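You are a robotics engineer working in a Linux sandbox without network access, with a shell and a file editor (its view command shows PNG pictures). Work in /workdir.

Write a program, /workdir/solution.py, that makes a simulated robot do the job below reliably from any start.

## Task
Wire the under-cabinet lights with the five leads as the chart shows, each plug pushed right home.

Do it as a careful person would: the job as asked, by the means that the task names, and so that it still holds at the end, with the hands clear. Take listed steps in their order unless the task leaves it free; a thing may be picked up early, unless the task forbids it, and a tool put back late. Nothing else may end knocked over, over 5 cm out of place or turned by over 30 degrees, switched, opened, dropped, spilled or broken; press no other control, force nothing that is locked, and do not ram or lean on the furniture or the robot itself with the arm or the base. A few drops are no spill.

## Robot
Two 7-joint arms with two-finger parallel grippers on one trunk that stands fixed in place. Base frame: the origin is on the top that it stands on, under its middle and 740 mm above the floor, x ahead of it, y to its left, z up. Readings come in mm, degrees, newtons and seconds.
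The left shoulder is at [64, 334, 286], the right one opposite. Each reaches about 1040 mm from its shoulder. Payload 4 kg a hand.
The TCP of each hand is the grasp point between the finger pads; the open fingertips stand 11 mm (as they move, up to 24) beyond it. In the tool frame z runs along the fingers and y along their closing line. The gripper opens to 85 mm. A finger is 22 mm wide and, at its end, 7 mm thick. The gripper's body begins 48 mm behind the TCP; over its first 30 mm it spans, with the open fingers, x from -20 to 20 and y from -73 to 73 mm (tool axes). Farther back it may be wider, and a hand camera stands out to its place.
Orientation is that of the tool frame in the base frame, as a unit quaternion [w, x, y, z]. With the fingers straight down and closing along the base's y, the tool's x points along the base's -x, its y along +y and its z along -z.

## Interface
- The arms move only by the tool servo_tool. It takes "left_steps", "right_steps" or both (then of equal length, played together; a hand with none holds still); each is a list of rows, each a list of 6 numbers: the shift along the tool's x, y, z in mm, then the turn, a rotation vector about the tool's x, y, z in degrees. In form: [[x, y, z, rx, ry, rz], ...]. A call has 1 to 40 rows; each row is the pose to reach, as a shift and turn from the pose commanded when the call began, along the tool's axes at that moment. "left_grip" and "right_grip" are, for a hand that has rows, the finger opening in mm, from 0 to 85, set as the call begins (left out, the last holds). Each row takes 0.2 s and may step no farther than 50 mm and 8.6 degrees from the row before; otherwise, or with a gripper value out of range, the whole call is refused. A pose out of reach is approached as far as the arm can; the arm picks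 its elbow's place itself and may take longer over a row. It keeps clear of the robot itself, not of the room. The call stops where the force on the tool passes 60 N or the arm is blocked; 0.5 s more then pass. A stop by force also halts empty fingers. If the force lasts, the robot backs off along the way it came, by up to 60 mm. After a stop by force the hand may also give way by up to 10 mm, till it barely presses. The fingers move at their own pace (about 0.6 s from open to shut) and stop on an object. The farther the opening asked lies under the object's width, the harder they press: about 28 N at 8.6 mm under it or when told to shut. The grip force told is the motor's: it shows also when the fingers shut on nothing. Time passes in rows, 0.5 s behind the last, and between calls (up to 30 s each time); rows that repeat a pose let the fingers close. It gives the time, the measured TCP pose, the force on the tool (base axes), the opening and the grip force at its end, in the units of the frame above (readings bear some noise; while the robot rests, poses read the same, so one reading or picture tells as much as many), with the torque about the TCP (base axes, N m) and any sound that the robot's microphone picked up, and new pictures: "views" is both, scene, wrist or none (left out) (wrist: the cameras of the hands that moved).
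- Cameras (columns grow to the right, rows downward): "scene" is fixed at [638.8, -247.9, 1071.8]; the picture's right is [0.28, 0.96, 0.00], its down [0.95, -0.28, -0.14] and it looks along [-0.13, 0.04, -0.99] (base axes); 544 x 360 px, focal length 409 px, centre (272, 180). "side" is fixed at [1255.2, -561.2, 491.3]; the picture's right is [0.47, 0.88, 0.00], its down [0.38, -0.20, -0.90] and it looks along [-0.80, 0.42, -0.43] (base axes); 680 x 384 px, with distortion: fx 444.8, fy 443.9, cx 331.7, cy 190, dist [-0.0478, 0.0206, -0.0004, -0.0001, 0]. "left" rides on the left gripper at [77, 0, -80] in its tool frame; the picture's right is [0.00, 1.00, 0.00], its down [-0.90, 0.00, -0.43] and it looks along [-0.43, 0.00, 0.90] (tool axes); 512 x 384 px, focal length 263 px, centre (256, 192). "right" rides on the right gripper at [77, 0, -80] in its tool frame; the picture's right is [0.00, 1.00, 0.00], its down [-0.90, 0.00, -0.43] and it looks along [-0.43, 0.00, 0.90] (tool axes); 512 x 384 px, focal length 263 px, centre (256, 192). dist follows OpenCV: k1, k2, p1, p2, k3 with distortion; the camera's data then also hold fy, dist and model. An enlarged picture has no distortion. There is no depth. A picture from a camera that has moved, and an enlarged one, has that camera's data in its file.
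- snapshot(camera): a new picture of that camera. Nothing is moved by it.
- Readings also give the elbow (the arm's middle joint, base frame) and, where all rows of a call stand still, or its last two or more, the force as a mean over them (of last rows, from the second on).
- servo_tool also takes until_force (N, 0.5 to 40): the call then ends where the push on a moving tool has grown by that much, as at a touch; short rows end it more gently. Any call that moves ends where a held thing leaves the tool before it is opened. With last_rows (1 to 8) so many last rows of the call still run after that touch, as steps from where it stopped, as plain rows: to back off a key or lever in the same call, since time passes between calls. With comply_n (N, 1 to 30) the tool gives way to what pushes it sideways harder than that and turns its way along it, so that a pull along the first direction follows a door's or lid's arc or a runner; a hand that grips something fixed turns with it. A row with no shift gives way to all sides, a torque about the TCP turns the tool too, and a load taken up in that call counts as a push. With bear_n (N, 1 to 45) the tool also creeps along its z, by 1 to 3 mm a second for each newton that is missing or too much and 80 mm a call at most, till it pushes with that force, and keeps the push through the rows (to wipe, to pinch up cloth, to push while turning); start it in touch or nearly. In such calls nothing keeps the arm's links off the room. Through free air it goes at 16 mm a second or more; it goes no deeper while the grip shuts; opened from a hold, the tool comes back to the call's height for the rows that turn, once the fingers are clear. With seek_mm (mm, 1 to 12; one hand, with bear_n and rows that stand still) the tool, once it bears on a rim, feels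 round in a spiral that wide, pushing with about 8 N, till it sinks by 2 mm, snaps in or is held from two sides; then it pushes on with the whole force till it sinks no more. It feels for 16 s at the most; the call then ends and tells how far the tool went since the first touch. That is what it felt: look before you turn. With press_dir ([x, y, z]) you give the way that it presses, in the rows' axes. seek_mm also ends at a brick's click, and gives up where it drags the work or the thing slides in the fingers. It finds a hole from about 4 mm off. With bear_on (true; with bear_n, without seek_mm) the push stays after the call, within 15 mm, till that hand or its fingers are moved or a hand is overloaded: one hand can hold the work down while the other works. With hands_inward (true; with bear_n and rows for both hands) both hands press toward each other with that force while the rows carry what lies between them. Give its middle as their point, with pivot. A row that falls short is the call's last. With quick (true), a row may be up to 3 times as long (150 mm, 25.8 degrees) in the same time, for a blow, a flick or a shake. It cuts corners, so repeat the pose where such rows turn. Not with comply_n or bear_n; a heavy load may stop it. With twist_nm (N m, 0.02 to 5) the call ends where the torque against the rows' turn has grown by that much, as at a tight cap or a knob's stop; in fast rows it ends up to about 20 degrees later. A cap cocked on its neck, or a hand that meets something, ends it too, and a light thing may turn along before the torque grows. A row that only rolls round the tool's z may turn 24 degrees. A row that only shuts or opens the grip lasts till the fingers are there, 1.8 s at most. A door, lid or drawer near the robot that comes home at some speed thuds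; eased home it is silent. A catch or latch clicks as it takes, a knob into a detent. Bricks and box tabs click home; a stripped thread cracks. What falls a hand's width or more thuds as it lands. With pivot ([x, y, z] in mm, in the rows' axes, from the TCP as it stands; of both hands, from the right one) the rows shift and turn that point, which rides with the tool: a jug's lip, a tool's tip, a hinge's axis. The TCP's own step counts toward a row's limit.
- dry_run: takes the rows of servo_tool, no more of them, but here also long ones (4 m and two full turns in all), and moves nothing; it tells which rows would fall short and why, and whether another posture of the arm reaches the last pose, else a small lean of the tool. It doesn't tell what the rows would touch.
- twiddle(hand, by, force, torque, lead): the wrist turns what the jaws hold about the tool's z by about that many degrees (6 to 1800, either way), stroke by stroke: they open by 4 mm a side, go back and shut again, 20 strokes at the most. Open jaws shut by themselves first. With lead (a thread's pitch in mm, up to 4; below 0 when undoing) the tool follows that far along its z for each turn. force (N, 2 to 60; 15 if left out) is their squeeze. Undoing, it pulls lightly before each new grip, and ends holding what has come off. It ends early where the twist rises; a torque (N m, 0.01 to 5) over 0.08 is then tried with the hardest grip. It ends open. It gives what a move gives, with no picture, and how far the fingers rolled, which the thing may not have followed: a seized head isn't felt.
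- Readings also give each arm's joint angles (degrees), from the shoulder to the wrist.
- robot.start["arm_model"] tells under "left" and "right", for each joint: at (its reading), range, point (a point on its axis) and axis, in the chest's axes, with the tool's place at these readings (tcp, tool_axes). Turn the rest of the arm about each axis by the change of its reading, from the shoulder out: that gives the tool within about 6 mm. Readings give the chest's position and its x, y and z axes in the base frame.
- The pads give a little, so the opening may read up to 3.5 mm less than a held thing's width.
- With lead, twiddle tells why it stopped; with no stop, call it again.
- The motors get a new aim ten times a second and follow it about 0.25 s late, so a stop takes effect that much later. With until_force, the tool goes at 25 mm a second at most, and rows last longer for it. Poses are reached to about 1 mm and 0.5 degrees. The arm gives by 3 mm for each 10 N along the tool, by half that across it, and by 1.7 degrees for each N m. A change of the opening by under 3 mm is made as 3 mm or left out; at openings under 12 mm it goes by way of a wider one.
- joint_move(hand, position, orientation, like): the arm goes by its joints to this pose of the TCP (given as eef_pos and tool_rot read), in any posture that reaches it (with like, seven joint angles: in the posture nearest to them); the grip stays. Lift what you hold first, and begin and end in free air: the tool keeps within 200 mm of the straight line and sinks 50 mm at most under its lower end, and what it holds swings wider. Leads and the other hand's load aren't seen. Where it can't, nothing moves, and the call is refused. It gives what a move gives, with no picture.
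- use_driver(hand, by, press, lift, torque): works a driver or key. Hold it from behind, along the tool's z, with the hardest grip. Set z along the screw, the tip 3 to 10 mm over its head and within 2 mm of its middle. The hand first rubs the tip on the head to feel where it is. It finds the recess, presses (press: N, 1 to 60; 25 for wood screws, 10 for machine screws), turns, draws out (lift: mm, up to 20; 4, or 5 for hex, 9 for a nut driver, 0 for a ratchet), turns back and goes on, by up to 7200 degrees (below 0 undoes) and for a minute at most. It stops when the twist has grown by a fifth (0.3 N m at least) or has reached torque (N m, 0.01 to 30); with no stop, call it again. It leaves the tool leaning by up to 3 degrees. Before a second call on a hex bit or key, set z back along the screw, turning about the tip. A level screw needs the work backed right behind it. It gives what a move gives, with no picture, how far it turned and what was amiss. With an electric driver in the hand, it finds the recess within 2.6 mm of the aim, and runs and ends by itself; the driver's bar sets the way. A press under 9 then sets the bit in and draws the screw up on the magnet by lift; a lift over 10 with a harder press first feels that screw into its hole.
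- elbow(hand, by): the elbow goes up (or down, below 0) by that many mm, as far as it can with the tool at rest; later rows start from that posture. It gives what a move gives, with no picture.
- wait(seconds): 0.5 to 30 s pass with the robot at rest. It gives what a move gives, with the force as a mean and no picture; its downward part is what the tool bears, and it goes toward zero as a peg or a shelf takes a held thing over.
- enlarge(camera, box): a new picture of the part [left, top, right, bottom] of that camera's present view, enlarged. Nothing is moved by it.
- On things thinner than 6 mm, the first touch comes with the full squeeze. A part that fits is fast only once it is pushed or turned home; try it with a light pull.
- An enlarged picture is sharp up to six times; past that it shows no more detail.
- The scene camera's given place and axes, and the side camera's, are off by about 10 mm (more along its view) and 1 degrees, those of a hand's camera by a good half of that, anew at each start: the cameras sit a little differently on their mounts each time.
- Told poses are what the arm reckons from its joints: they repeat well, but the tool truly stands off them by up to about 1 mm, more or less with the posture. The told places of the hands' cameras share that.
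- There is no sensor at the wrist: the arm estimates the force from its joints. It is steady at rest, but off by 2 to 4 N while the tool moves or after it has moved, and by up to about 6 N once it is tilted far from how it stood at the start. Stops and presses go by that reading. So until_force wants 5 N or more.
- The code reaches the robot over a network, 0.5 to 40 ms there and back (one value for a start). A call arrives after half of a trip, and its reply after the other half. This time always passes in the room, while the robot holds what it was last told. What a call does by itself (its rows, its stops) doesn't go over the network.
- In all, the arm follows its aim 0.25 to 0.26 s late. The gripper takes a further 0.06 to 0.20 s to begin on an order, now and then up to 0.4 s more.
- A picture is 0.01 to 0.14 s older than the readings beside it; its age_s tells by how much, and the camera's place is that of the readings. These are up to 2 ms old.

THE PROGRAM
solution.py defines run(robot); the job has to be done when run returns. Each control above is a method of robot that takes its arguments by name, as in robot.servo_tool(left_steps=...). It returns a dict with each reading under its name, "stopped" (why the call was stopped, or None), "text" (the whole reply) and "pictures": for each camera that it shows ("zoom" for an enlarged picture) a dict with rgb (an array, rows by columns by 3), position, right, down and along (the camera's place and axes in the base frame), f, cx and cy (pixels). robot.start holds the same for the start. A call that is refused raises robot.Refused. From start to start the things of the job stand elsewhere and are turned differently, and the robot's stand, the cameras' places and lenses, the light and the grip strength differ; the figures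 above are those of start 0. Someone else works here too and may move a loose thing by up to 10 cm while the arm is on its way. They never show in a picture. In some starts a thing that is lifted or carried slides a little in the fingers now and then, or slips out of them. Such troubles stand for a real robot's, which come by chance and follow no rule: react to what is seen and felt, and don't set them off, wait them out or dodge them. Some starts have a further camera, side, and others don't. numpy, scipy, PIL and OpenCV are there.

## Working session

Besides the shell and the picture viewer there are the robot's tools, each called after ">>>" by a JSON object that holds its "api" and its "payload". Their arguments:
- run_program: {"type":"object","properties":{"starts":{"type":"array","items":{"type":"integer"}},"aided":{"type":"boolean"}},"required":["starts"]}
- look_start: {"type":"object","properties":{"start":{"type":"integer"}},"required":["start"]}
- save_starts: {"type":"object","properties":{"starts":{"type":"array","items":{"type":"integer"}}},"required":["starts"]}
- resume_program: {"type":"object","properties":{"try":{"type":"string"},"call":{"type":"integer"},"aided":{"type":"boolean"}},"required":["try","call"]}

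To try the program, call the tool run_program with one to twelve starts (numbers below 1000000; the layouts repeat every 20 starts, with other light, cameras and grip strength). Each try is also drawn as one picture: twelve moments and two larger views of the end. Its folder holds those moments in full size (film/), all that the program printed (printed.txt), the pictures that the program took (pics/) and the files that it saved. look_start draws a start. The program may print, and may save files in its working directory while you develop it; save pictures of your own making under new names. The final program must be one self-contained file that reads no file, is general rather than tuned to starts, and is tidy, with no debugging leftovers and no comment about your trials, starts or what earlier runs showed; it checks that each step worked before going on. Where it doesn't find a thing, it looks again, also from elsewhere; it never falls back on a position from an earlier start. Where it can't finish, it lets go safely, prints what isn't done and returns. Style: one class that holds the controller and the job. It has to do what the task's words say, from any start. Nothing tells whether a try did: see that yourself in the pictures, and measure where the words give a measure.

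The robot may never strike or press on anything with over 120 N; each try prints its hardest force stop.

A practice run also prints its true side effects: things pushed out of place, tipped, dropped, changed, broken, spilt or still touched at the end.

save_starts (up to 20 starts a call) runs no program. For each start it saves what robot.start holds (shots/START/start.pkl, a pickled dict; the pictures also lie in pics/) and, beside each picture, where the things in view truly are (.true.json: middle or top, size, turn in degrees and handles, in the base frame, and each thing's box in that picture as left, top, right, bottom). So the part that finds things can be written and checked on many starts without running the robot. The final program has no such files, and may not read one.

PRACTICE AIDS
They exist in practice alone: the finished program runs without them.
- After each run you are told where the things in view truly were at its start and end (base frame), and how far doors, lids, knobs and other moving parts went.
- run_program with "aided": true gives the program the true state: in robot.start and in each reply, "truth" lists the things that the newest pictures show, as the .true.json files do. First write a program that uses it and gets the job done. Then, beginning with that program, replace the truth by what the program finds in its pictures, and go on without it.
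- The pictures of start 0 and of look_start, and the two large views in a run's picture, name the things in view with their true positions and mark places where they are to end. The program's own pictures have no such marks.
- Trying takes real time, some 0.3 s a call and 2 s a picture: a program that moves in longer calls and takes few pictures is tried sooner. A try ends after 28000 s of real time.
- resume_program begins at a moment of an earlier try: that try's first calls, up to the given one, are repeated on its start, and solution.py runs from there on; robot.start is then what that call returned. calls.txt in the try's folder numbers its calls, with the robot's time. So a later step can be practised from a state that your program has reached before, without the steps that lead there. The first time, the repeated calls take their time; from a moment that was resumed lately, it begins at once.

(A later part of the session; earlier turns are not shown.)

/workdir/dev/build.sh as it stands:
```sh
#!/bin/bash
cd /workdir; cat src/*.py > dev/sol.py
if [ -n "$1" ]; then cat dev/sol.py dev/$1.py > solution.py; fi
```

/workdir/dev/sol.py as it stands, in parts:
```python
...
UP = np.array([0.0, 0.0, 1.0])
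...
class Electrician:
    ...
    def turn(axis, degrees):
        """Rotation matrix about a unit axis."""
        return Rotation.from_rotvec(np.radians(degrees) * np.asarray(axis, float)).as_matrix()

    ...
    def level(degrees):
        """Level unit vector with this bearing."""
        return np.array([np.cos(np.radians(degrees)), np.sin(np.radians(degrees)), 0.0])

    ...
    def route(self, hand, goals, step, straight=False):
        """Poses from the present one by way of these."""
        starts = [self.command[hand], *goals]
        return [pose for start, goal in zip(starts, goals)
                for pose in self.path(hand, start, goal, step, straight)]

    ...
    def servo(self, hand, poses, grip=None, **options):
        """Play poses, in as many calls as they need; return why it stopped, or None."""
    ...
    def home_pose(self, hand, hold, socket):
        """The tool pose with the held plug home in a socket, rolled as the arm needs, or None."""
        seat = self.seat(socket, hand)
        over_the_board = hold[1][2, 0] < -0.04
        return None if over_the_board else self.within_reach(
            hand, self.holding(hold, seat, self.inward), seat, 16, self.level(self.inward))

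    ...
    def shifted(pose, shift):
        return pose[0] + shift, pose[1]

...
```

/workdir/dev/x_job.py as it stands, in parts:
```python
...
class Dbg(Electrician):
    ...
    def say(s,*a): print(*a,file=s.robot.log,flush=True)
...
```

>>> {"api": "run_program", "payload": {"starts": [56,54,53,109,126,1003], "aided": true}}

```text
start 56: the program ran to its end; ended at 598 s after 443 calls; force stops 0; side effects: none; picture: runs/021_start56/film.png
truly, at the start (base frame, mm): red lead middle [250.0, -261.0, 3.0]; red plug middle [230.0, -172.0, 7.0], turned -4.0 degrees; red plug middle [282.0, -176.0, 7.0], turned -4.0 degrees; black lead middle [440.0, -328.0, 3.0]; black plug middle [430.0, -236.0, 7.0], turned -11.0 degrees; black plug middle [481.0, -246.0, 7.0], turned -11.0 degrees; white lead middle [627.0, -290.0, 3.0]; white plug middle [574.0, -201.0, 7.0], turned 16.0 degrees; white plug middle [624.0, -187.0, 7.0], turned 14.0 degrees; white lead middle [733.0, -333.0, 3.0]; white plug middle [694.0, -237.0, 7.0], turned 11.0 degrees; white plug middle [735.0, -230.0, 7.0], turned 6.0 degrees; white lead middle [820.0, -349.0, 3.0]; white plug middle [771.0, -258.0, 7.0], turned 13.0 degrees; white plug middle [822.0, -246.0, 7.0], turned 13.0 degrees; wiring chart middle [464.0, 340.0, 133.0], turned -2.0 degrees
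truly, at the end (base frame, mm): red lead middle [333.0, -208.0, 18.0]; red plug middle [300.0, -122.0, 33.0], turned 0.0 degrees; red plug middle [365.0, -122.0, 33.0], turned 0.0 degrees; black lead middle [438.0, -208.0, 18.0]; black plug middle [409.0, -122.0, 33.0], turned 0.0 degrees; black plug middle [466.0, -122.0, 33.0], turned 0.0 degrees; white lead middle [627.0, -209.0, 30.0]; white plug middle [596.0, -122.0, 33.0], turned 0.0 degrees; white plug middle [665.0, -122.0, 33.0], turned 0.0 degrees; white lead middle [594.0, -149.0, 41.0]; white plug middle [506.0, -123.0, 34.0], turned 0.0 degrees; white plug middle [724.0, -123.0, 33.0], turned -3.0 degrees; white lead middle [667.0, -200.0, 17.0]; white plug middle [551.0, -122.0, 33.0], turned 0.0 degrees; white plug middle [785.0, -122.0, 33.0], turned 0.0 degrees; wiring chart middle [464.0, 340.0, 133.0], turned -2.0 degrees
All five leads are in, and each plug is home.
TRUE [(0, 1), (2, 3), (6, 7), (4, 8), (5, 9)] seated 10 t 598 cpu 29 {}

start 54: the program ran to its end; ended at 649 s after 473 calls; force stops 0; side effects: none; picture: runs/021_start54/film.png
truly, at the start (base frame, mm): red lead middle [284.0, -300.0, 3.0]; red plug middle [210.0, -246.0, 7.0], turned 37.0 degrees; red plug middle [252.0, -215.0, 7.0], turned 37.0 degrees; black lead middle [438.0, -350.0, 3.0]; black plug middle [448.0, -259.0, 7.0], turned -23.0 degrees; black plug middle [496.0, -278.0, 7.0], turned -23.0 degrees; white lead middle [542.0, -258.0, 3.0]; white plug middle [568.0, -155.0, 7.0], turned -34.0 degrees; white plug middle [611.0, -184.0, 7.0], turned -34.0 degrees; white lead middle [671.0, -266.0, 3.0]; white plug middle [686.0, -163.0, 7.0], turned -23.0 degrees; white plug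 middle [734.0, -183.0, 7.0], turned -23.0 degrees; white lead middle [879.0, -333.0, 3.0]; white plug middle [804.0, -261.0, 7.0], turned 31.0 degrees; white plug middle [848.0, -234.0, 7.0], turned 31.0 degrees; wiring chart middle [409.0, 299.0, 133.0], turned -1.0 degrees
truly, at the end (base frame, mm): red lead middle [333.0, -208.0, 18.0]; red plug middle [300.0, -122.0, 33.0], turned 0.0 degrees; red plug middle [365.0, -122.0, 33.0], turned 0.0 degrees; black lead middle [437.0, -208.0, 18.0]; black plug middle [409.0, -122.0, 33.0], turned 0.0 degrees; black plug middle [466.0, -122.0, 33.0], turned 0.0 degrees; white lead middle [637.0, -220.0, 16.0]; white plug middle [596.0, -122.0, 33.0], turned 0.0 degrees; white plug middle [665.0, -122.0, 33.0], turned 0.0 degrees; white lead middle [615.0, -206.0, 21.0]; white plug middle [506.0, -122.0, 33.0], turned 1.0 degrees; white plug middle [725.0, -122.0, 33.0], turned -1.0 degrees; white lead middle [667.0, -202.0, 23.0]; white plug middle [551.0, -122.0, 33.0], turned 0.0 degrees; white plug middle [785.0, -122.0, 33.0], turned 0.0 degrees; wiring chart middle [409.0, 299.0, 133.0], turned -1.0 degrees
Setback: something lies too close to the black plug.
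All five leads are in, and each plug is home.
TRUE [(0, 1), (2, 3), (6, 7), (4, 8), (5, 9)] seated 10 t 649 cpu 35 {'tug': 1}

start 53: the program ran to its end; ended at 721 s after 557 calls; force stops 0; side effects: none; picture: runs/021_start53/film.png
truly, at the start (base frame, mm): red lead middle [243.0, -299.0, 3.0]; red plug middle [242.0, -207.0, 7.0], turned -15.0 degrees; red plug middle [292.0, -221.0, 7.0], turned -15.0 degrees; black lead middle [393.0, -339.0, 4.0]; black plug middle [399.0, -248.0, 7.0], turned -21.0 degrees; black plug middle [448.0, -266.0, 7.0], turned -20.0 degrees; white lead middle [405.0, -257.0, 3.0]; white plug middle [431.0, -156.0, 7.0], turned -29.0 degrees; white plug middle [476.0, -182.0, 7.0], turned -29.0 degrees; white lead middle [708.0, -259.0, 3.0]; white plug middle [632.0, -188.0, 7.0], turned 32.0 degrees; white plug middle [676.0, -160.0, 7.0], turned 32.0 degrees; white lead middle [846.0, -301.0, 3.0]; white plug middle [857.0, -198.0, 7.0], turned -21.0 degrees; white plug middle [905.0, -216.0, 7.0], turned -21.0 degrees; wiring chart middle [563.0, 295.0, 133.0], turned 1.0 degrees
truly, at the end (base frame, mm): red lead middle [332.0, -208.0, 18.0]; red plug middle [300.0, -122.0, 33.0], turned 0.0 degrees; red plug middle [365.0, -122.0, 33.0], turned 0.0 degrees; black lead middle [434.0, -208.0, 18.0]; black plug middle [409.0, -122.0, 33.0], turned 0.0 degrees; black plug middle [466.0, -122.0, 33.0], turned 0.0 degrees; white lead middle [608.0, -205.0, 21.0]; white plug middle [506.0, -122.0, 33.0], turned 0.0 degrees; white plug middle [725.0, -122.0, 33.0], turned -1.0 degrees; white lead middle [630.0, -221.0, 16.0]; white plug middle [596.0, -122.0, 33.0], turned 0.0 degrees;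 white plug middle [665.0, -122.0, 33.0], turned 0.0 degrees; white lead middle [668.0, -202.0, 22.0]; white plug middle [551.0, -122.0, 33.0], turned 1.0 degrees; white plug middle [785.0, -122.0, 33.0], turned 0.0 degrees; wiring chart middle [563.0, 295.0, 133.0], turned 1.0 degrees
Setback: something lies too close to the black plug.
Setback: something lies too close to the black plug.
Setback: something lies too close to the black plug.
Setback: something lies too close to the black plug.
Setback: the fingers have missed the cord.
All five leads are in, and each plug is home.
TRUE [(0, 1), (2, 3), (4, 8), (6, 7), (5, 9)] seated 10 t 721 cpu 42 {'tug': 2}

start 109: the program ran to its end; ended at 592 s after 436 calls; force stops 0; side effects: none; picture: runs/021_start109/film.png
truly, at the start (base frame, mm): red lead middle [197.0, -273.0, 3.0]; red plug middle [199.0, -181.0, 7.0], turned -18.0 degrees; red plug middle [249.0, -197.0, 7.0], turned -18.0 degrees; black lead middle [374.0, -288.0, 3.0]; black plug middle [323.0, -212.0, 7.0], turned 17.0 degrees; black plug middle [372.0, -196.0, 7.0], turned 17.0 degrees; white lead middle [521.0, -299.0, 3.0]; white plug middle [495.0, -198.0, 7.0], turned 0.0 degrees; white plug middle [547.0, -199.0, 7.0], turned 0.0 degrees; white lead middle [695.0, -260.0, 3.0]; white plug middle [663.0, -161.0, 7.0], turned 3.0 degrees; white plug middle [715.0, -158.0, 7.0], turned 3.0 degrees; white lead middle [794.0, -285.0, 3.0]; white plug middle [759.0, -186.0, 7.0], turned 5.0 degrees; white plug middle [811.0, -182.0, 7.0], turned 5.0 degrees; wiring chart middle [525.0, 311.0, 133.0], turned -3.0 degrees
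truly, at the end (base frame, mm): red lead middle [283.0, -208.0, 18.0]; red plug middle [250.0, -122.0, 33.0], turned 0.0 degrees; red plug middle [315.0, -122.0, 33.0], turned 0.0 degrees; black lead middle [388.0, -208.0, 18.0]; black plug middle [359.0, -122.0, 33.0], turned 0.0 degrees; black plug middle [416.0, -122.0, 33.0], turned 0.0 degrees; white lead middle [579.0, -221.0, 16.0]; white plug middle [546.0, -122.0, 33.0], turned 0.0 degrees; white plug middle [615.0, -122.0, 33.0], turned 0.0 degrees; white lead middle [565.0, -206.0, 21.0]; white plug middle [456.0, -122.0, 33.0], turned 1.0 degrees; white plug middle [675.0, -122.0, 33.0], turned 0.0 degrees; white lead middle [617.0, -202.0, 23.0]; white plug middle [501.0, -122.0, 33.0], turned 0.0 degrees; white plug middle [735.0, -122.0, 33.0], turned 0.0 degrees; wiring chart middle [525.0, 311.0, 133.0], turned -3.0 degrees
All five leads are in, and each plug is home.
TRUE [(0, 1), (2, 3), (6, 7), (4, 8), (5, 9)] seated 10 t 592 cpu 30 {}

start 126: the program ran to its end; ended at 657 s after 463 calls; force stops 0; side effects: none; picture: runs/021_start126/film.png
truly, at the start (base frame, mm): red lead middle [745.0, -302.0, 3.0]; red plug middle [680.0, -366.0, 7.0], turned 118.0 degrees; red plug middle [656.0, -320.0, 7.0], turned 118.0 degrees; black lead middle [655.0, -184.0, 3.0]; black plug middle [598.0, -256.0, 7.0], turned 125.0 degrees; black plug middle [568.0, -213.0, 7.0], turned 125.0 degrees; white lead middle [524.0, -38.0, 3.0]; white plug middle [472.0, -129.0, 7.0], turned 136.0 degrees; white plug middle [435.0, -92.0, 7.0], turned 136.0 degrees; white lead middle [427.0, 63.0, 3.0]; white plug middle [361.0, -17.0, 7.0], turned 125.0 degrees; white plug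 middle [331.0, 26.0, 7.0], turned 125.0 degrees; white lead middle [269.0, 179.0, 3.0]; white plug middle [245.0, 78.0, 7.0], turned 152.0 degrees; white plug middle [199.0, 102.0, 7.0], turned 152.0 degrees
truly, at the end (base frame, mm): red lead middle [619.0, -255.0, 18.0]; red plug middle [582.0, -338.0, 33.0], turned 135.0 degrees; red plug middle [535.0, -292.0, 33.0], turned 135.0 degrees; black lead middle [544.0, -179.0, 17.0]; black plug middle [505.0, -260.0, 32.0], turned 135.0 degrees; black plug middle [464.0, -220.0, 33.0], turned 135.0 degrees; white lead middle [418.0, -56.0, 20.0]; white plug middle [436.0, -192.0, 33.0], turned 135.0 degrees; white plug middle [281.0, -37.0, 33.0], turned 135.0 degrees; white lead middle [418.0, -36.0, 14.0]; white plug middle [372.0, -128.0, 33.0], turned 135.0 degrees; white plug middle [323.0, -80.0, 33.0], turned 135.0 degrees; white lead middle [378.0, -22.0, 22.0]; white plug middle [404.0, -160.0, 33.0], turned 135.0 degrees; white plug middle [238.0, 5.0, 33.0], turned 135.0 degrees; wiring chart middle [233.0, -572.0, 133.0], turned 140.0 degrees
All five leads are in, and each plug is home.
TRUE [(0, 1), (2, 3), (4, 8), (6, 7), (5, 9)] seated 10 t 657 cpu 33 {'put': 1}

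start 1003: the program ran to its end; ended at 639 s after 474 calls; force stops 0; side effects: none; picture: runs/021_start1003/film.png
truly, at the start (base frame, mm): red lead middle [753.0, 323.0, 3.0]; red plug middle [745.0, 232.0, 7.0], turned 158.0 degrees; red plug middle [697.0, 252.0, 7.0], turned 158.0 degrees; black lead middle [532.0, 314.0, 3.0]; black plug middle [569.0, 230.0, 7.0], turned -173.0 degrees; black plug middle [518.0, 223.0, 7.0], turned -172.0 degrees; white lead middle [508.0, 254.0, 4.0]; white plug middle [523.0, 150.0, 7.0], turned 173.0 degrees; white plug middle [471.0, 157.0, 7.0], turned 173.0 degrees; white lead middle [274.0, 263.0, 3.0]; white plug middle [327.0, 177.0, 7.0], turned -157.0 degrees; white plug middle [279.0, 157.0, 7.0], turned -157.0 degrees; white lead middle [214.0, 357.0, 3.0]; white plug middle [232.0, 254.0, 7.0], turned 175.0 degrees; white plug middle [180.0, 259.0, 7.0], turned 175.0 degrees
truly, at the end (base frame, mm): red lead middle [668.0, 208.0, 18.0]; red plug middle [700.0, 122.0, 33.0], turned 180.0 degrees; red plug middle [635.0, 122.0, 33.0], turned 180.0 degrees; black lead middle [562.0, 208.0, 18.0]; black plug middle [591.0, 122.0, 33.0], turned 180.0 degrees; black plug middle [534.0, 122.0, 33.0], turned -180.0 degrees; white lead middle [385.0, 206.0, 21.0]; white plug middle [494.0, 122.0, 33.0], turned -180.0 degrees; white plug middle [275.0, 122.0, 33.0], turned 179.0 degrees; white lead middle [381.0, 220.0, 16.0]; white plug middle [404.0, 122.0, 33.0], turned 180.0 degrees; white plug middle [335.0, 122.0, 33.0], turned 180.0 degrees; white lead middle [333.0, 202.0, 23.0]; white plug middle [449.0, 122.0, 33.0], turned -180.0 degrees; white plug middle [215.0,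 122.0, 33.0], turned 180.0 degrees; wiring chart middle [602.0, -296.0, 133.0], turned -178.0 degrees
Setback: something lies too close to the black plug.
All five leads are in, and each plug is home.
TRUE [(0, 1), (2, 3), (4, 8), (6, 7), (5, 9)] seated 10 t 639 cpu 35 {'seek': 1, 'tug': 1}
```

```bash
cd /workdir && python3 dev/anom.py '021*' | cut -c1-200; ls runs/021_start56/film | tail -4; grep -E "^(PICK|INSERT)" runs/021_start56/log.txt | paste - - 
```

```text
== runs/021_start1003
  PICK left red [-46, -104] flip False most 30 > 0
      SEEK
         # 94 serv['the left tool went since the first touch: [-1.0, -2.6, 0.2]', 'stopped in row 2 (left hand): it sank and bears again, or is held from two sides; the commanded
      PUSH True calls 18 depth/side/up [ 9.3 -0.2 -0.2] ang 0.2
  PICK left black [247, -105] flip False most 42
      HOVER 236 left black [247, -101] -14 score 0.81 err [ 1.   0.6 -0.5] 0 tilt 90 clutter 31 51
      SETBACK 236 something lies too close to the black plug
      TUG 333 black [242, -100] True [214, -117]
== runs/021_start109
      GAP 8 2.5
      GAP 8 2.1
      GAP 9 2.8
== runs/021_start126
  PICK left white [277, -78] flip False most 42
      PUT [252, -72]
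  PICK right black [51, -74] flip False most 30 > 2
      HAND 267 pre true-model [-0.7  0.9 -1.2] dyaw 0 tilt 94 w 12.8
== runs/021_start53
  PICK right black [248, -102] flip False most 42
      HOVER 233 right black [249, -103] -29 score 0.51 err [-0.  -0.5 -2.5] 0 tilt 80 clutter 21 47
      SETBACK 233 something lies too close to the black plug
  PICK right black [262, -111] flip False most 42
      HOVER 247 right black [263, -111] -10 score 0.69 err [-0.1 -0.3 -0.5] 0 tilt 90 clutter 54 148
      SETBACK 247 something lies too close to the black plug
      SURVEY 305 looks 2 pairs ok True margin 9999 min score 0.52 err 5
  PICK right black [263, -90] flip False most 42
      HOVER 346 right black [263, -92] -42 score 0.52 err [ 0.9 -1.3 -4.5] 0 tilt 75 clutter 61 121
      SETBACK 346 something lies too close to the black plug
  PICK right black [276, -101] flip False most 42
      HOVER 360 right black [277, -102] -24 score 0.59 err [-0.4 -0.1 -0.5] 0 tilt 90 clutter 71 167
      SETBACK 360 something lies too close to the black plug
      SURVEY 420 looks 2 pairs ok True margin 9999 min score 0.48 err 5
      TUG 428 black [262, -90] True [227, -120]
  PICK right black [210, -112] flip False most 30 > 2
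      SETBACK 476 the fingers have missed the cord
      TUG 495 black [263, -113] True [221, -131]
== runs/021_start54
  PICK right red [-49, -103] flip False most 30
      HOVER 38 right red [-49, -105] 37 score 0.95 err [ 0.6  2.7 -0.5] 0 tilt 90 clutter 0 0
  PICK right black [195, -162] flip False most 30
      HOVER 152 right black [194, -163] -42 score 0.79 err [-0.7  1.4 -0.5] -2 tilt 90 clutter 38 66
      SETBACK 152 something lies too close to the black plug
      GAP 8 2.0
      TUG 251 black [195, -156] True [165, -160]
      GAP 8 2.3
      GAP 9 2.3
== runs/021_start56
      GAP 5 -2.1
      GAP 5 -2.3
08_399s.png
09_476s.png
10_543s.png
11_598s.png
PICK right red [-18, -65] flip False most 30	INSERT 1
PICK right red [-64, -57] flip False most 30	INSERT 0
PICK right black [130, -126] flip False most 30	INSERT 2
PICK left black [196, -121] flip False most 30	INSERT 3
PICK right white [323, -76] flip False most 30	INSERT 7
PICK right white [274, -90] flip False most 30	INSERT 6
PICK right white [394, -127] flip False most 30	INSERT 4
PICK right white [425, -121] flip False most 30	INSERT 8
PICK right white [471, -148] flip False most 30	INSERT 5
PICK right white [489, -124] flip True most 30	INSERT 9
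```

View /workdir/runs/021_start56/film.png

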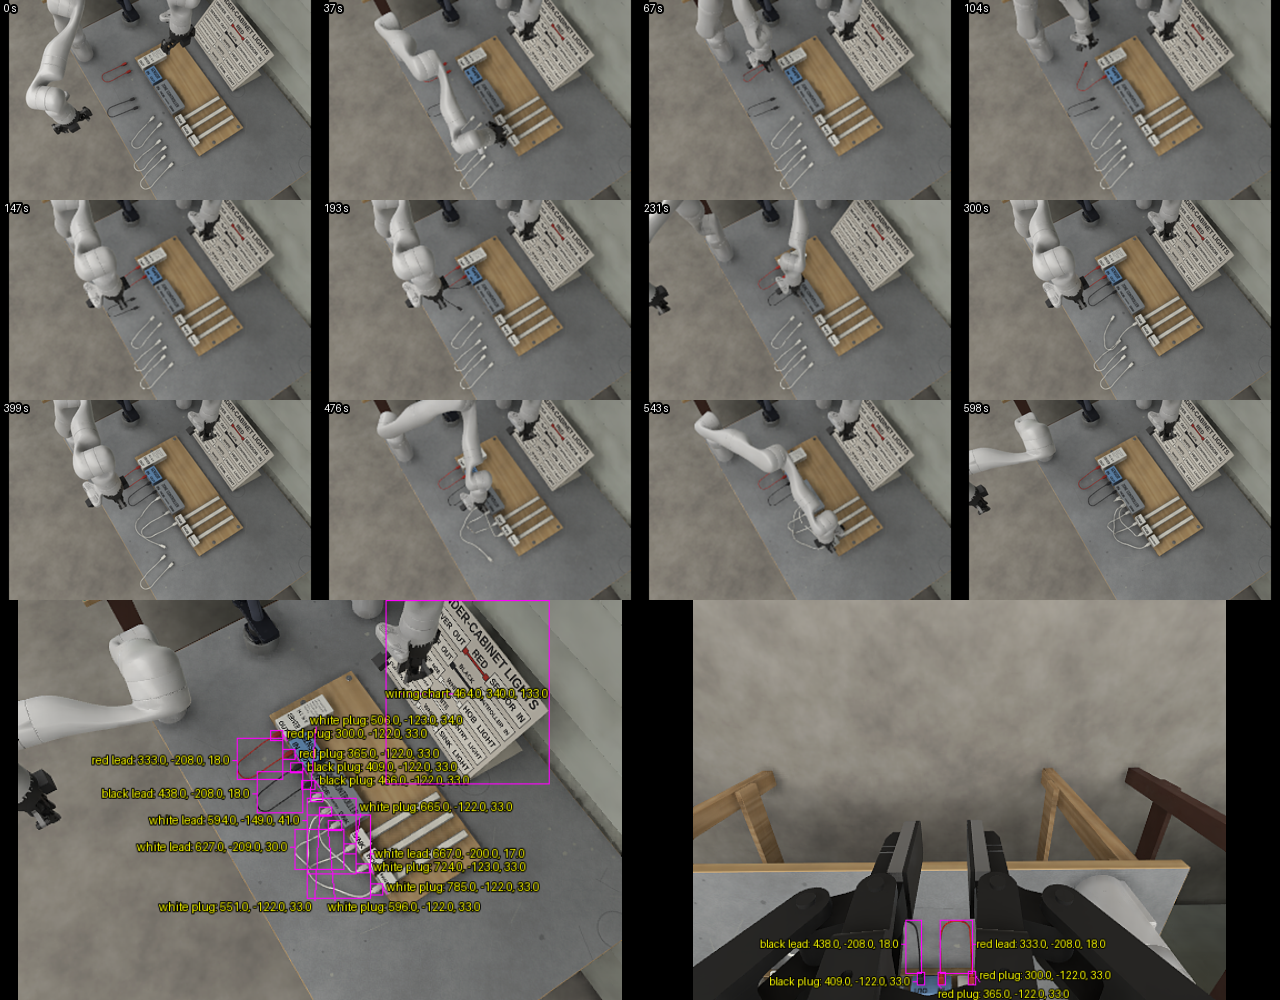

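```bash
cd /workdir && cat dev/seq.py; grep -E "^(SURVEY|PICK|INSERT|HOVER|HAND)" runs/021_start56/log.txt | sed -n '36,60p' | cut -c1-150; python3 dev/seq.py 150 620 1.2 3 021_start56:5-10
```

```text
from rec import *
# usage: seq.py u0 u1 scale cols run[:a-b] ...
u0,u1,sc,cols=float(sys.argv[1]),float(sys.argv[2]),float(sys.argv[3]),int(sys.argv[4]); out=[]
for a in sys.argv[5:]:
    name,*rng=a.split(':'); E,R=load(name); S=[r for r in R if r['kind']=='survey']
    idx=range(len(S)) if not rng else [int(x) for x in rng[0].split(',')] if '-' not in rng[0][1:] else range(int(rng[0].split('-')[0]),min(len(S),int(rng[0].split('-')[1])+1))
    for k in idx:
        r=S[k]; im=cv2.resize(mosaic(E,r['views'],(u0,u1,-300,20)),None,fx=sc,fy=sc,interpolation=cv2.INTER_AREA)
        cv2.putText(im,f"{name[9:]}:{k} n{r['n']}",(3,im.shape[0]-5),0,0.45,(0,255,255),1); im[:,-2:]=0; im[-1]=0; out.append(im)
while len(out)%cols: out.append(out[0]*0)
cv2.imwrite('v/a.png',np.vstack([np.hstack(out[i:i+cols]) for i in range(0,len(out),cols)]))
print(len(out))
HAND 240 pre true-model [-0.5  0.5 -0. ] dyaw 0 tilt 90 w 12.9
SURVEY 265 looks 1 pairs ok True margin 173 min score 0.56 err 1
PICK right white [394, -127] flip False most 30
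HOVER 268 right white [394, -127] 11 score 0.98 err [-0.3  0.5 -0.5] 0 tilt 90 clutter 0 0
HAND 273 grip true-model [0.5 0.2 0.5] dyaw 0 tilt 90 w 12.9
INSERT 4
HAND 279 pre true-model [-0.5 -0.4 -0.2] dyaw 0 tilt 90 w 12.9
SURVEY 303 looks 1 pairs ok True margin 307 min score 0.56 err 1
PICK right white [425, -121] flip False most 30
HOVER 306 right white [426, -121] -54 score 0.88 err [ 0.1 -0.6 -0.5] -1 tilt 90 clutter 0 0
HAND 311 grip true-model [-0.2 -0.4  0.5] dyaw 0 tilt 90 w 12.9
INSERT 8
HAND 317 pre true-model [0.1 0.1 0.6] dyaw 0 tilt 90 w 13.3
SURVEY 344 looks 1 pairs ok True margin 9999 min score 0.57 err 1
PICK right white [471, -148] flip False most 30
HOVER 347 right white [471, -147] 13 score 0.96 err [ 0.4  0.1 -0.5] 0 tilt 90 clutter 0 0
HAND 352 grip true-model [-0.7  0.2  0.5] dyaw 0 tilt 90 w 12.9
INSERT 5
HAND 358 pre true-model [-0.2  0.2  0.1] dyaw 0 tilt 90 w 12.9
SURVEY 387 looks 1 pairs ok True margin 9999 min score 0.6 err 2
PICK right white [489, -124] flip True most 30
HOVER 390 right white [489, -124] -81 score 0.86 err [ 0.3 -0.6 -0.5] 0 tilt 90 clutter 0 0
HAND 395 grip true-model [ 0.  -0.1  0.5] dyaw 0 tilt 90 w 12.9
INSERT 9
HAND 401 pre true-model [-0.7 -0.2  0.5] dyaw 0 tilt 90 w 13.3
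6
```

View /workdir/v/a.png

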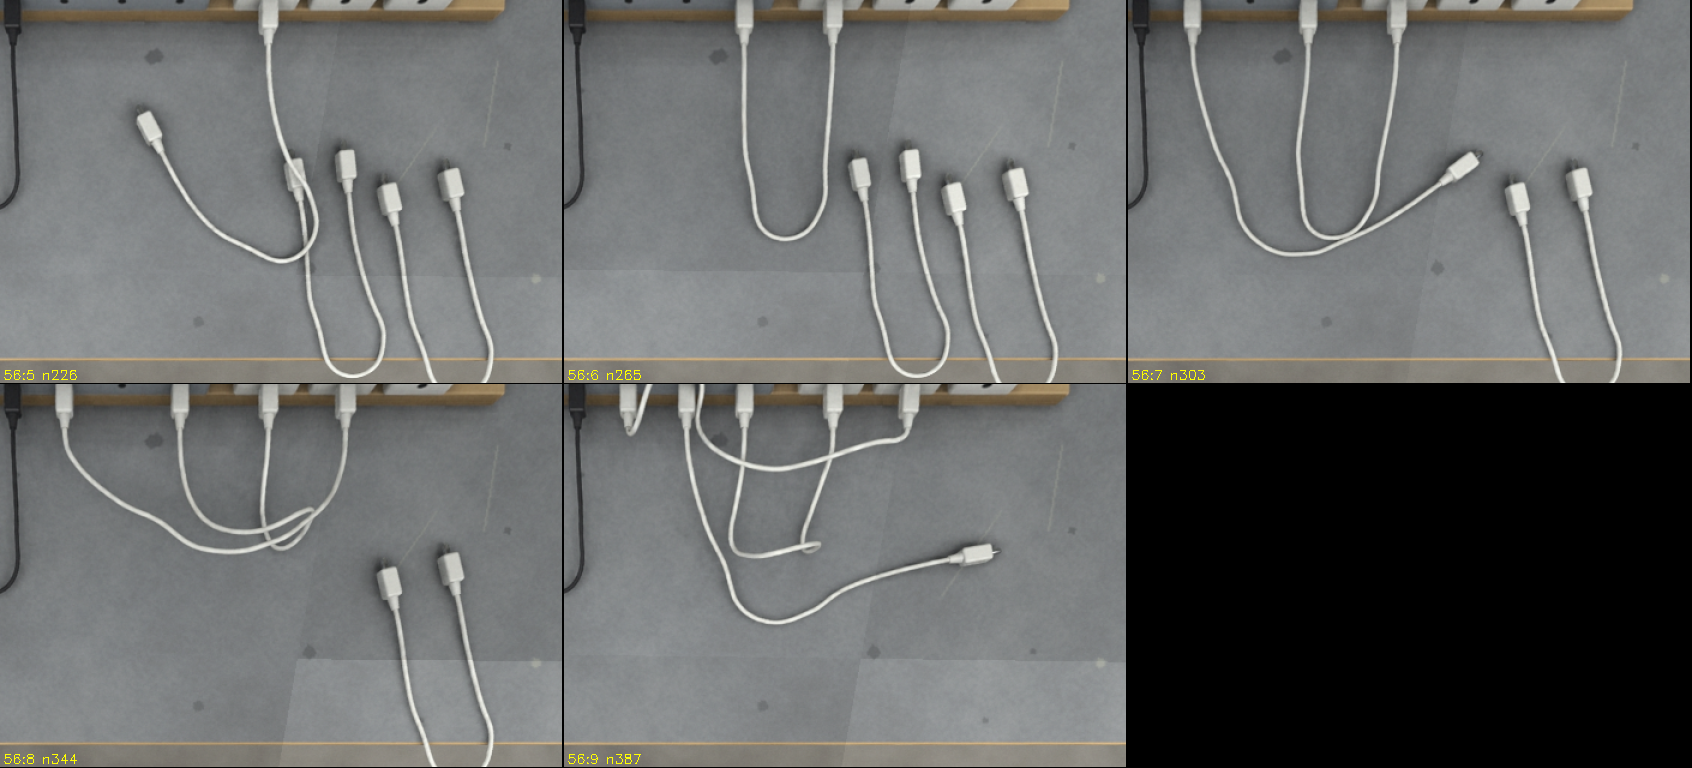

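```bash
cd /workdir && sed -n '/^INSERT 8/,/^GAP 8/p;/^INSERT 5/,/^GAP 5/p' runs/021_start56/log.txt | grep "#" | cut -c1-150 | sed 's/servo right//; s/J \[.*//' | awk 'NR<=5 || NR>16' | head -44
```

```text
   # 313  9 {'until_force': np.float64(6.0)} [724.8, -148.7, 75.4] [-0.3, -0.9, 0.9] 13.3 [] 
   # 314  3 {'until_force': np.float64(6.0)} [724.9, -149.3, 54.8] [0.0, 0.2, 1.2] 13.3 [] 
   # 315  2 {} [724.8, -149.3, 54.6] [-0.1, 0.2, 1.2] 13.3 [] 
   # 316  4 {'until_force': 7} [725.1, -138.8, 54.4] [0.0, -2.3, 2.1] 13.3 [] 
   # 318  2 {} [724.8, -135.7, 54.5] [-1.3, -1.9, 2.0] 13.3 [] 
   # 330  2 {} [724.8, -124.4, 55.2] [-4.3, -28.0, 5.0] 13.3 [] 
   # 331  5 {} [724.6, -124.5, 55.0] [-0.2, -2.1, 0.6] 12.9 [] 
   # 332  4 {'right_grip': 21.0} [724.6, -124.6, 55.0] [-0.4, -1.0, 1.2] 20.7 [] 
   # 333  4 {'until_force': 7} [724.3, -124.3, 89.5] [-0.3, -0.1, 0.1] 20.7 [] 
   # 334  8 {'until_force': 7} [724.2, -124.6, 165.0] [-0.6, 0.2, -0.3] 20.7 [] 
   # 335  5 {'right_grip': 21.0} [722.0, -62.9, 107.6] [-0.3, -1.3, 1.6] 20.7 [] 
   # 354  24 {'until_force': np.float64(6.0)} [550.2, -149.5, 74.6] [0.9, -1.2, 0.9] 12.9 [] 
   # 355  3 {'until_force': np.float64(6.0)} [551.4, -148.9, 55.9] [1.4, -1.0, 2.9] 12.9 [] 
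   # 356  2 {} [551.5, -148.8, 56.1] [1.4, -1.1, 2.9] 12.9 [] 
   # 357  3 {'until_force': 7} [551.1, -139.0, 55.5] [0.4, 0.0, 1.6] 12.9 [] 
   # 359  2 {} [551.1, -137.2, 55.5] [0.6, -0.2, 0.4] 12.9 [] 
   # 360  2 {} [551.1, -133.6, 55.5] [1.5, -1.5, 1.0] 12.9 [] 
   # 361  2 {} [551.3, -132.0, 55.6] [-0.1, -4.6, 1.4] 12.9 [] 
   # 362  2 {} [551.0, -130.7, 55.7] [-1.9, -6.9, 1.2] 12.9 [] 
   # 363  2 {} [551.0, -129.9, 55.5] [-0.9, -9.7, 1.1] 12.9 [] 
   # 364  2 {} [550.8, -127.5, 55.7] [-0.2, -10.2, 1.8] 12.9 [] 
   # 365  2 {} [551.1, -125.3, 55.7] [-0.8, -12.0, 2.6] 12.9 ['heard: snap'] 
   # 366  2 {} [551.1, -125.3, 55.7] [-0.8, -15.3, 2.8] 12.9 [] 
   # 367  2 {} [551.2, -125.3, 55.7] [-1.3, -19.7, 3.6] 12.9 [] 
   # 368  2 {} [551.2, -125.2, 55.7] [-0.8, -22.9, 3.9] 13.3 [] 
   # 369  3 {} [551.1, -125.4, 55.6] [0.4, -4.5, 1.7] 13.3 [] 
   # 370  4 {'right_grip': 21.0} [551.7, -124.7, 55.8] [0.7, -2.4, 1.3] 20.7 [] 
   # 371  4 {'until_force': 7} [552.1, -124.9, 90.6] [0.8, -1.1, 0.3] 20.7 [] 
   # 372  8 {'until_force': 7} [551.9, -125.7, 150.4] [1.9, -2.2, -2.7] 20.7 ['stopped in row 7 (right hand) F'] 
   # 373  3 {'until_force': 7} [551.4, -126.4, 153.7] [0.6, -3.0, -5.0] 20.7 ['stopped in row 3 (right hand) F'] 
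   # 374  10 {'until_force': 7} [550.5, -124.9, 53.8] [0.1, -1.0, 3.0] 20.7 [] 
   # 375  3 {'until_force': 7} [550.2, -146.8, 51.6] [1.3, 1.3, 1.1] 20.7 [] 
   # 376  5 {'until_force': 10} [551.6, -146.8, 90.0] [-0.2, -0.6, 0.1] 20.7 [] 
   # 377  8 {'until_force': 10} [550.7, -147.1, 165.1] [-0.5, 0.0, -0.2] 20.7 [] 
   # 378  6 {'right_grip': 21.0} [550.5, -62.1, 107.7] [0.3, -1.1, 0.9] 20.7 [] 
```

```bash
cd /workdir && cat dev/x_job.py > dev/x_fault.py && cat >> dev/x_fault.py <<'EOF'
class Fault(Dbg):
    def insert(s,socket):
        if not hasattr(s,'rng'): s.rng=np.random.default_rng(int(abs(s.origin[0]*1000)))
        x=s.rng.random(); h=s.held
        if x<.22 and s.tags.count('drop')<2:
            s.tags.append('drop'); s.say('NOTE drop')
            home=s.home_pose(h.hand,h.hold,socket); P=s.command[h.hand]
            g=s.shifted(home,-24*s.level(s.inward)+UP*21); t=s.rng.uniform(.2,1)
            W=s.route(h.hand,[g],12.,True); s.servo(h.hand,W[:max(1,int(t*len(W)))],until_force=10)
            s.servo(h.hand,[s.command[h.hand]]*4,30); s.servo(h.hand,[s.command[h.hand]]*4,0)
        elif x<.6 and s.tags.count('slide')<5:
            d=s.rng.uniform(-1,1,2)*(5,4); a=s.rng.uniform(-8,8); s.tags.append('slide'); s.say('NOTE slide',d.round(1),round(a))
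            h.hold=(h.hold[0]+(d[0],0,d[1]),s.turn((0,1,0),a)@h.hold[1])
        super().insert(socket)
Dbg=Fault
EOF
dev/build.sh x_fault
```

```text
(no output)
```

>>> {"api": "run_program", "payload": {"starts": [200,201,207,212], "aided": true}}

```text
start 200: the program ran to its end; ended at 780 s after 564 calls; force stops 0; side effects: none; picture: runs/022_start200/film.png
truly, at the start (base frame, mm): red lead middle [216.0, -248.0, 3.0]; red plug middle [199.0, -158.0, 7.0], turned -6.0 degrees; red plug middle [251.0, -163.0, 7.0], turned -6.0 degrees; black lead middle [395.0, -314.0, 3.0]; black plug middle [412.0, -224.0, 7.0], turned -27.0 degrees; black plug middle [458.0, -248.0, 7.0], turned -27.0 degrees; white lead middle [538.0, -254.0, 3.0]; white plug middle [562.0, -152.0, 7.0], turned -28.0 degrees; white plug middle [608.0, -177.0, 7.0], turned -28.0 degrees; white lead middle [627.0, -351.0, 3.0]; white plug middle [595.0, -252.0, 7.0], turned 3.0 degrees; white plug middle [647.0, -249.0, 7.0], turned 3.0 degrees; white lead middle [726.0, -380.0, 2.0]; white plug middle [760.0, -281.0, 7.0], turned -34.0 degrees; white plug middle [803.0, -310.0, 7.0], turned -34.0 degrees; wiring chart middle [555.0, 297.0, 133.0], turned -3.0 degrees
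truly, at the end (base frame, mm): red lead middle [333.0, -208.0, 18.0]; red plug middle [300.0, -122.0, 33.0], turned 0.0 degrees; red plug middle [365.0, -122.0, 33.0], turned 0.0 degrees; black lead middle [437.0, -209.0, 17.0]; black plug middle [409.0, -122.0, 33.0], turned 0.0 degrees; black plug middle [466.0, -123.0, 32.0], turned 0.0 degrees; white lead middle [635.0, -221.0, 16.0]; white plug middle [596.0, -122.0, 33.0], turned 0.0 degrees; white plug middle [665.0, -122.0, 33.0], turned 0.0 degrees; white lead middle [615.0, -206.0, 21.0]; white plug middle [506.0, -123.0, 32.0], turned 1.0 degrees; white plug middle [725.0, -122.0, 33.0], turned 0.0 degrees; white lead middle [667.0, -202.0, 24.0]; white plug middle [551.0, -122.0, 33.0], turned 0.0 degrees; white plug middle [785.0, -122.0, 33.0], turned 0.0 degrees; wiring chart middle [555.0, 297.0, 133.0], turned -3.0 degrees
Setback: the plug has slipped out of the fingers.
Setback: the plug does not go home.
Setback: the socket is out of reach.
Setback: the plug has slipped out of the fingers.
All five leads are in, and each plug is home.
TRUE [(0, 1), (2, 3), (6, 7), (4, 8), (5, 9)] seated 10 t 780 cpu 37 {'drop': 2, 'slide': 5, 'seek': 3, 'put': 2}

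start 201: the program ran to its end; ended at 666 s after 501 calls; force stops 0; side effects: none; picture: runs/022_start201/film.png
truly, at the start (base frame, mm): red lead middle [290.0, -267.0, 3.0]; red plug middle [237.0, -193.0, 7.0], turned 19.0 degrees; red plug middle [287.0, -176.0, 7.0], turned 19.0 degrees; black lead middle [366.0, -289.0, 3.0]; black plug middle [377.0, -198.0, 7.0], turned -23.0 degrees; black plug middle [425.0, -219.0, 7.0], turned -23.0 degrees; white lead middle [634.0, -259.0, 3.0]; white plug middle [566.0, -180.0, 7.0], turned 25.0 degrees; white plug middle [613.0, -157.0, 7.0], turned 25.0 degrees; white lead middle [666.0, -288.0, 4.0]; white plug middle [663.0, -182.0, 7.0], turned -12.0 degrees; white plug middle [714.0, -197.0, 7.0], turned -14.0 degrees; white lead middle [899.0, -340.0, 3.0]; white plug middle [833.0, -259.0, 7.0], turned 24.0 degrees; white plug middle [881.0, -237.0, 7.0], turned 24.0 degrees; wiring chart middle [488.0, 330.0, 133.0], turned -1.0 degrees
truly, at the end (base frame, mm): red lead middle [333.0, -208.0, 17.0]; red plug middle [300.0, -122.0, 33.0], turned 0.0 degrees; red plug middle [365.0, -122.0, 33.0], turned 0.0 degrees; black lead middle [438.0, -209.0, 16.0]; black plug middle [409.0, -123.0, 32.0], turned 0.0 degrees; black plug middle [466.0, -123.0, 32.0], turned 0.0 degrees; white lead middle [631.0, -221.0, 16.0]; white plug middle [596.0, -122.0, 33.0], turned 0.0 degrees; white plug middle [665.0, -123.0, 32.0], turned 0.0 degrees; white lead middle [615.0, -206.0, 21.0]; white plug middle [506.0, -123.0, 33.0], turned 1.0 degrees; white plug middle [725.0, -122.0, 33.0], turned -1.0 degrees; white lead middle [667.0, -202.0, 23.0]; white plug middle [551.0,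 -123.0, 33.0], turned 1.0 degrees; white plug middle [785.0, -122.0, 32.0], turned 0.0 degrees; wiring chart middle [488.0, 330.0, 133.0], turned -1.0 degrees
Setback: the plug does not go home.
All five leads are in, and each plug is home.
TRUE [(0, 1), (2, 3), (6, 7), (4, 8), (5, 9)] seated 10 t 666 cpu 30 {'slide': 5, 'seek': 2, 'put': 1}

start 207: the program ran to its end; ended at 788 s after 559 calls; force stops 0; side effects: none; picture: runs/022_start207/film.png
truly, at the start (base frame, mm): red lead middle [662.0, 348.0, 3.0]; red plug middle [718.0, 277.0, 7.0], turned -158.0 degrees; red plug middle [670.0, 257.0, 7.0], turned -158.0 degrees; black lead middle [514.0, 266.0, 3.0]; black plug middle [578.0, 200.0, 7.0], turned -153.0 degrees; black plug middle [531.0, 176.0, 7.0], turned -153.0 degrees; white lead middle [374.0, 260.0, 3.0]; white plug middle [449.0, 189.0, 7.0], turned -148.0 degrees; white plug middle [405.0, 161.0, 7.0], turned -148.0 degrees; white lead middle [250.0, 299.0, 5.0]; white plug middle [305.0, 209.0, 7.0], turned -161.0 degrees; white plug middle [262.0, 199.0, 7.0], turned -158.0 degrees; white lead middle [227.0, 294.0, 4.0]; white plug middle [198.0, 194.0, 7.0], turned 148.0 degrees; white plug middle [153.0, 222.0, 7.0], turned 152.0 degrees; wiring chart middle [598.0, -283.0, 133.0], turned 179.0 degrees
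truly, at the end (base frame, mm): red lead middle [666.0, 208.0, 17.0]; red plug middle [700.0, 122.0, 33.0], turned 180.0 degrees; red plug middle [635.0, 122.0, 33.0], turned 180.0 degrees; black lead middle [562.0, 208.0, 18.0]; black plug middle [591.0, 122.0, 33.0], turned 180.0 degrees; black plug middle [534.0, 122.0, 33.0], turned 180.0 degrees; white lead middle [369.0, 220.0, 14.0]; white plug middle [404.0, 122.0, 33.0], turned 180.0 degrees; white plug middle [335.0, 122.0, 33.0], turned 180.0 degrees; white lead middle [390.0, 185.0, 24.0]; white plug middle [494.0, 122.0, 33.0], turned -179.0 degrees; white plug middle [276.0, 122.0, 33.0], turned 178.0 degrees; white lead middle [335.0, 192.0, 26.0]; white plug middle [449.0, 122.0, 32.0], turned -180.0 degrees; white plug middle [215.0, 122.0, 33.0], turned 180.0 degrees; wiring chart middle [598.0, -283.0, 133.0], turned 179.0 degrees
Setback: the plug has slipped out of the fingers.
Setback: the socket is out of reach.
Setback: the plug has slipped out of the fingers.
Setback: the socket is out of reach.
All five leads are in, and each plug is home.
TRUE [(0, 1), (2, 3), (6, 7), (4, 8), (5, 9)] seated 10 t 788 cpu 41 {'drop': 2, 'slide': 5, 'seek': 3, 'put': 2}

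start 212: the program ran to its end; ended at 877 s after 664 calls; force stops 1, the hardest at 60 N; side effects: none; picture: runs/022_start212/film.png
truly, at the start (base frame, mm): red lead middle [264.0, -368.0, 3.0]; red plug middle [243.0, -279.0, 7.0], turned -3.0 degrees; red plug middle [295.0, -282.0, 7.0], turned -3.0 degrees; black lead middle [459.0, -291.0, 3.0]; black plug middle [407.0, -216.0, 7.0], turned 18.0 degrees; black plug middle [456.0, -200.0, 7.0], turned 18.0 degrees; white lead middle [574.0, -296.0, 3.0]; white plug middle [503.0, -220.0, 7.0], turned 29.0 degrees; white plug middle [548.0, -195.0, 7.0], turned 29.0 degrees; white lead middle [669.0, -273.0, 3.0]; white plug middle [681.0, -169.0, 7.0], turned -21.0 degrees; white plug middle [729.0, -188.0, 7.0], turned -21.0 degrees; white lead middle [947.0, -260.0, 3.0]; white plug middle [871.0, -189.0, 7.0], turned 32.0 degrees; white plug middle [916.0, -161.0, 7.0], turned 32.0 degrees; wiring chart middle [421.0, 307.0, 133.0], turned 8.0 degrees
truly, at the end (base frame, mm): red lead middle [333.0, -208.0, 18.0]; red plug middle [300.0, -122.0, 33.0], turned 0.0 degrees; red plug middle [365.0, -122.0, 33.0], turned 0.0 degrees; black lead middle [438.0, -208.0, 18.0]; black plug middle [409.0, -122.0, 33.0], turned 0.0 degrees; black plug middle [466.0, -122.0, 33.0], turned 0.0 degrees; white lead middle [616.0, -206.0, 21.0]; white plug middle [506.0, -122.0, 33.0], turned 0.0 degrees; white plug middle [725.0, -123.0, 32.0], turned 0.0 degrees; white lead middle [632.0, -221.0, 16.0]; white plug middle [596.0, -123.0, 32.0], turned 0.0 degrees; white plug middle [665.0, -122.0, 33.0], turned 0.0 degrees; white lead middle [952.0, -258.0, 3.0]; white plug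 middle [899.0, -176.0, 7.0], turned 20.0 degrees; white plug middle [916.0, -161.0, 7.0], turned 32.0 degrees; wiring chart middle [421.0, 307.0, 133.0], turned 8.0 degrees
Setback: the sockets can't be made out.
Setback: the plug has slipped out of the fingers.
Setback: the socket is out of reach.
Setback: the plug has slipped out of the fingers.
Setback: the socket is out of reach.
Setback: the fingers shut on 0 mm, not on a plug.
Setback: the fingers shut on 0 mm, not on a plug.
Setback: the fingers shut on 0 mm, not on a plug.
Setback: the fingers shut on 0 mm, not on a plug.
Setback: the fingers shut on 0 mm, not on a plug.
Setback: something lies too close to the white plug.
Setback: something lies too close to the white plug.
Setback: something lies too close to the white plug.
Setback: something lies too close to the white plug.
Setback: something lies too close to the white plug.
Setback: something lies too close to the white plug.
Setback: something lies too close to the white plug.
Not done: no plug is known to be home in the second zone, the third light.
TRUE [(0, 1), (2, 3), (4, 8), (6, 7), (-1, -1)] seated 8 t 877 cpu 54 {'drop': 2, 'slide': 5, 'put': 2, 'seek': 3, 'tug': 9}
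```

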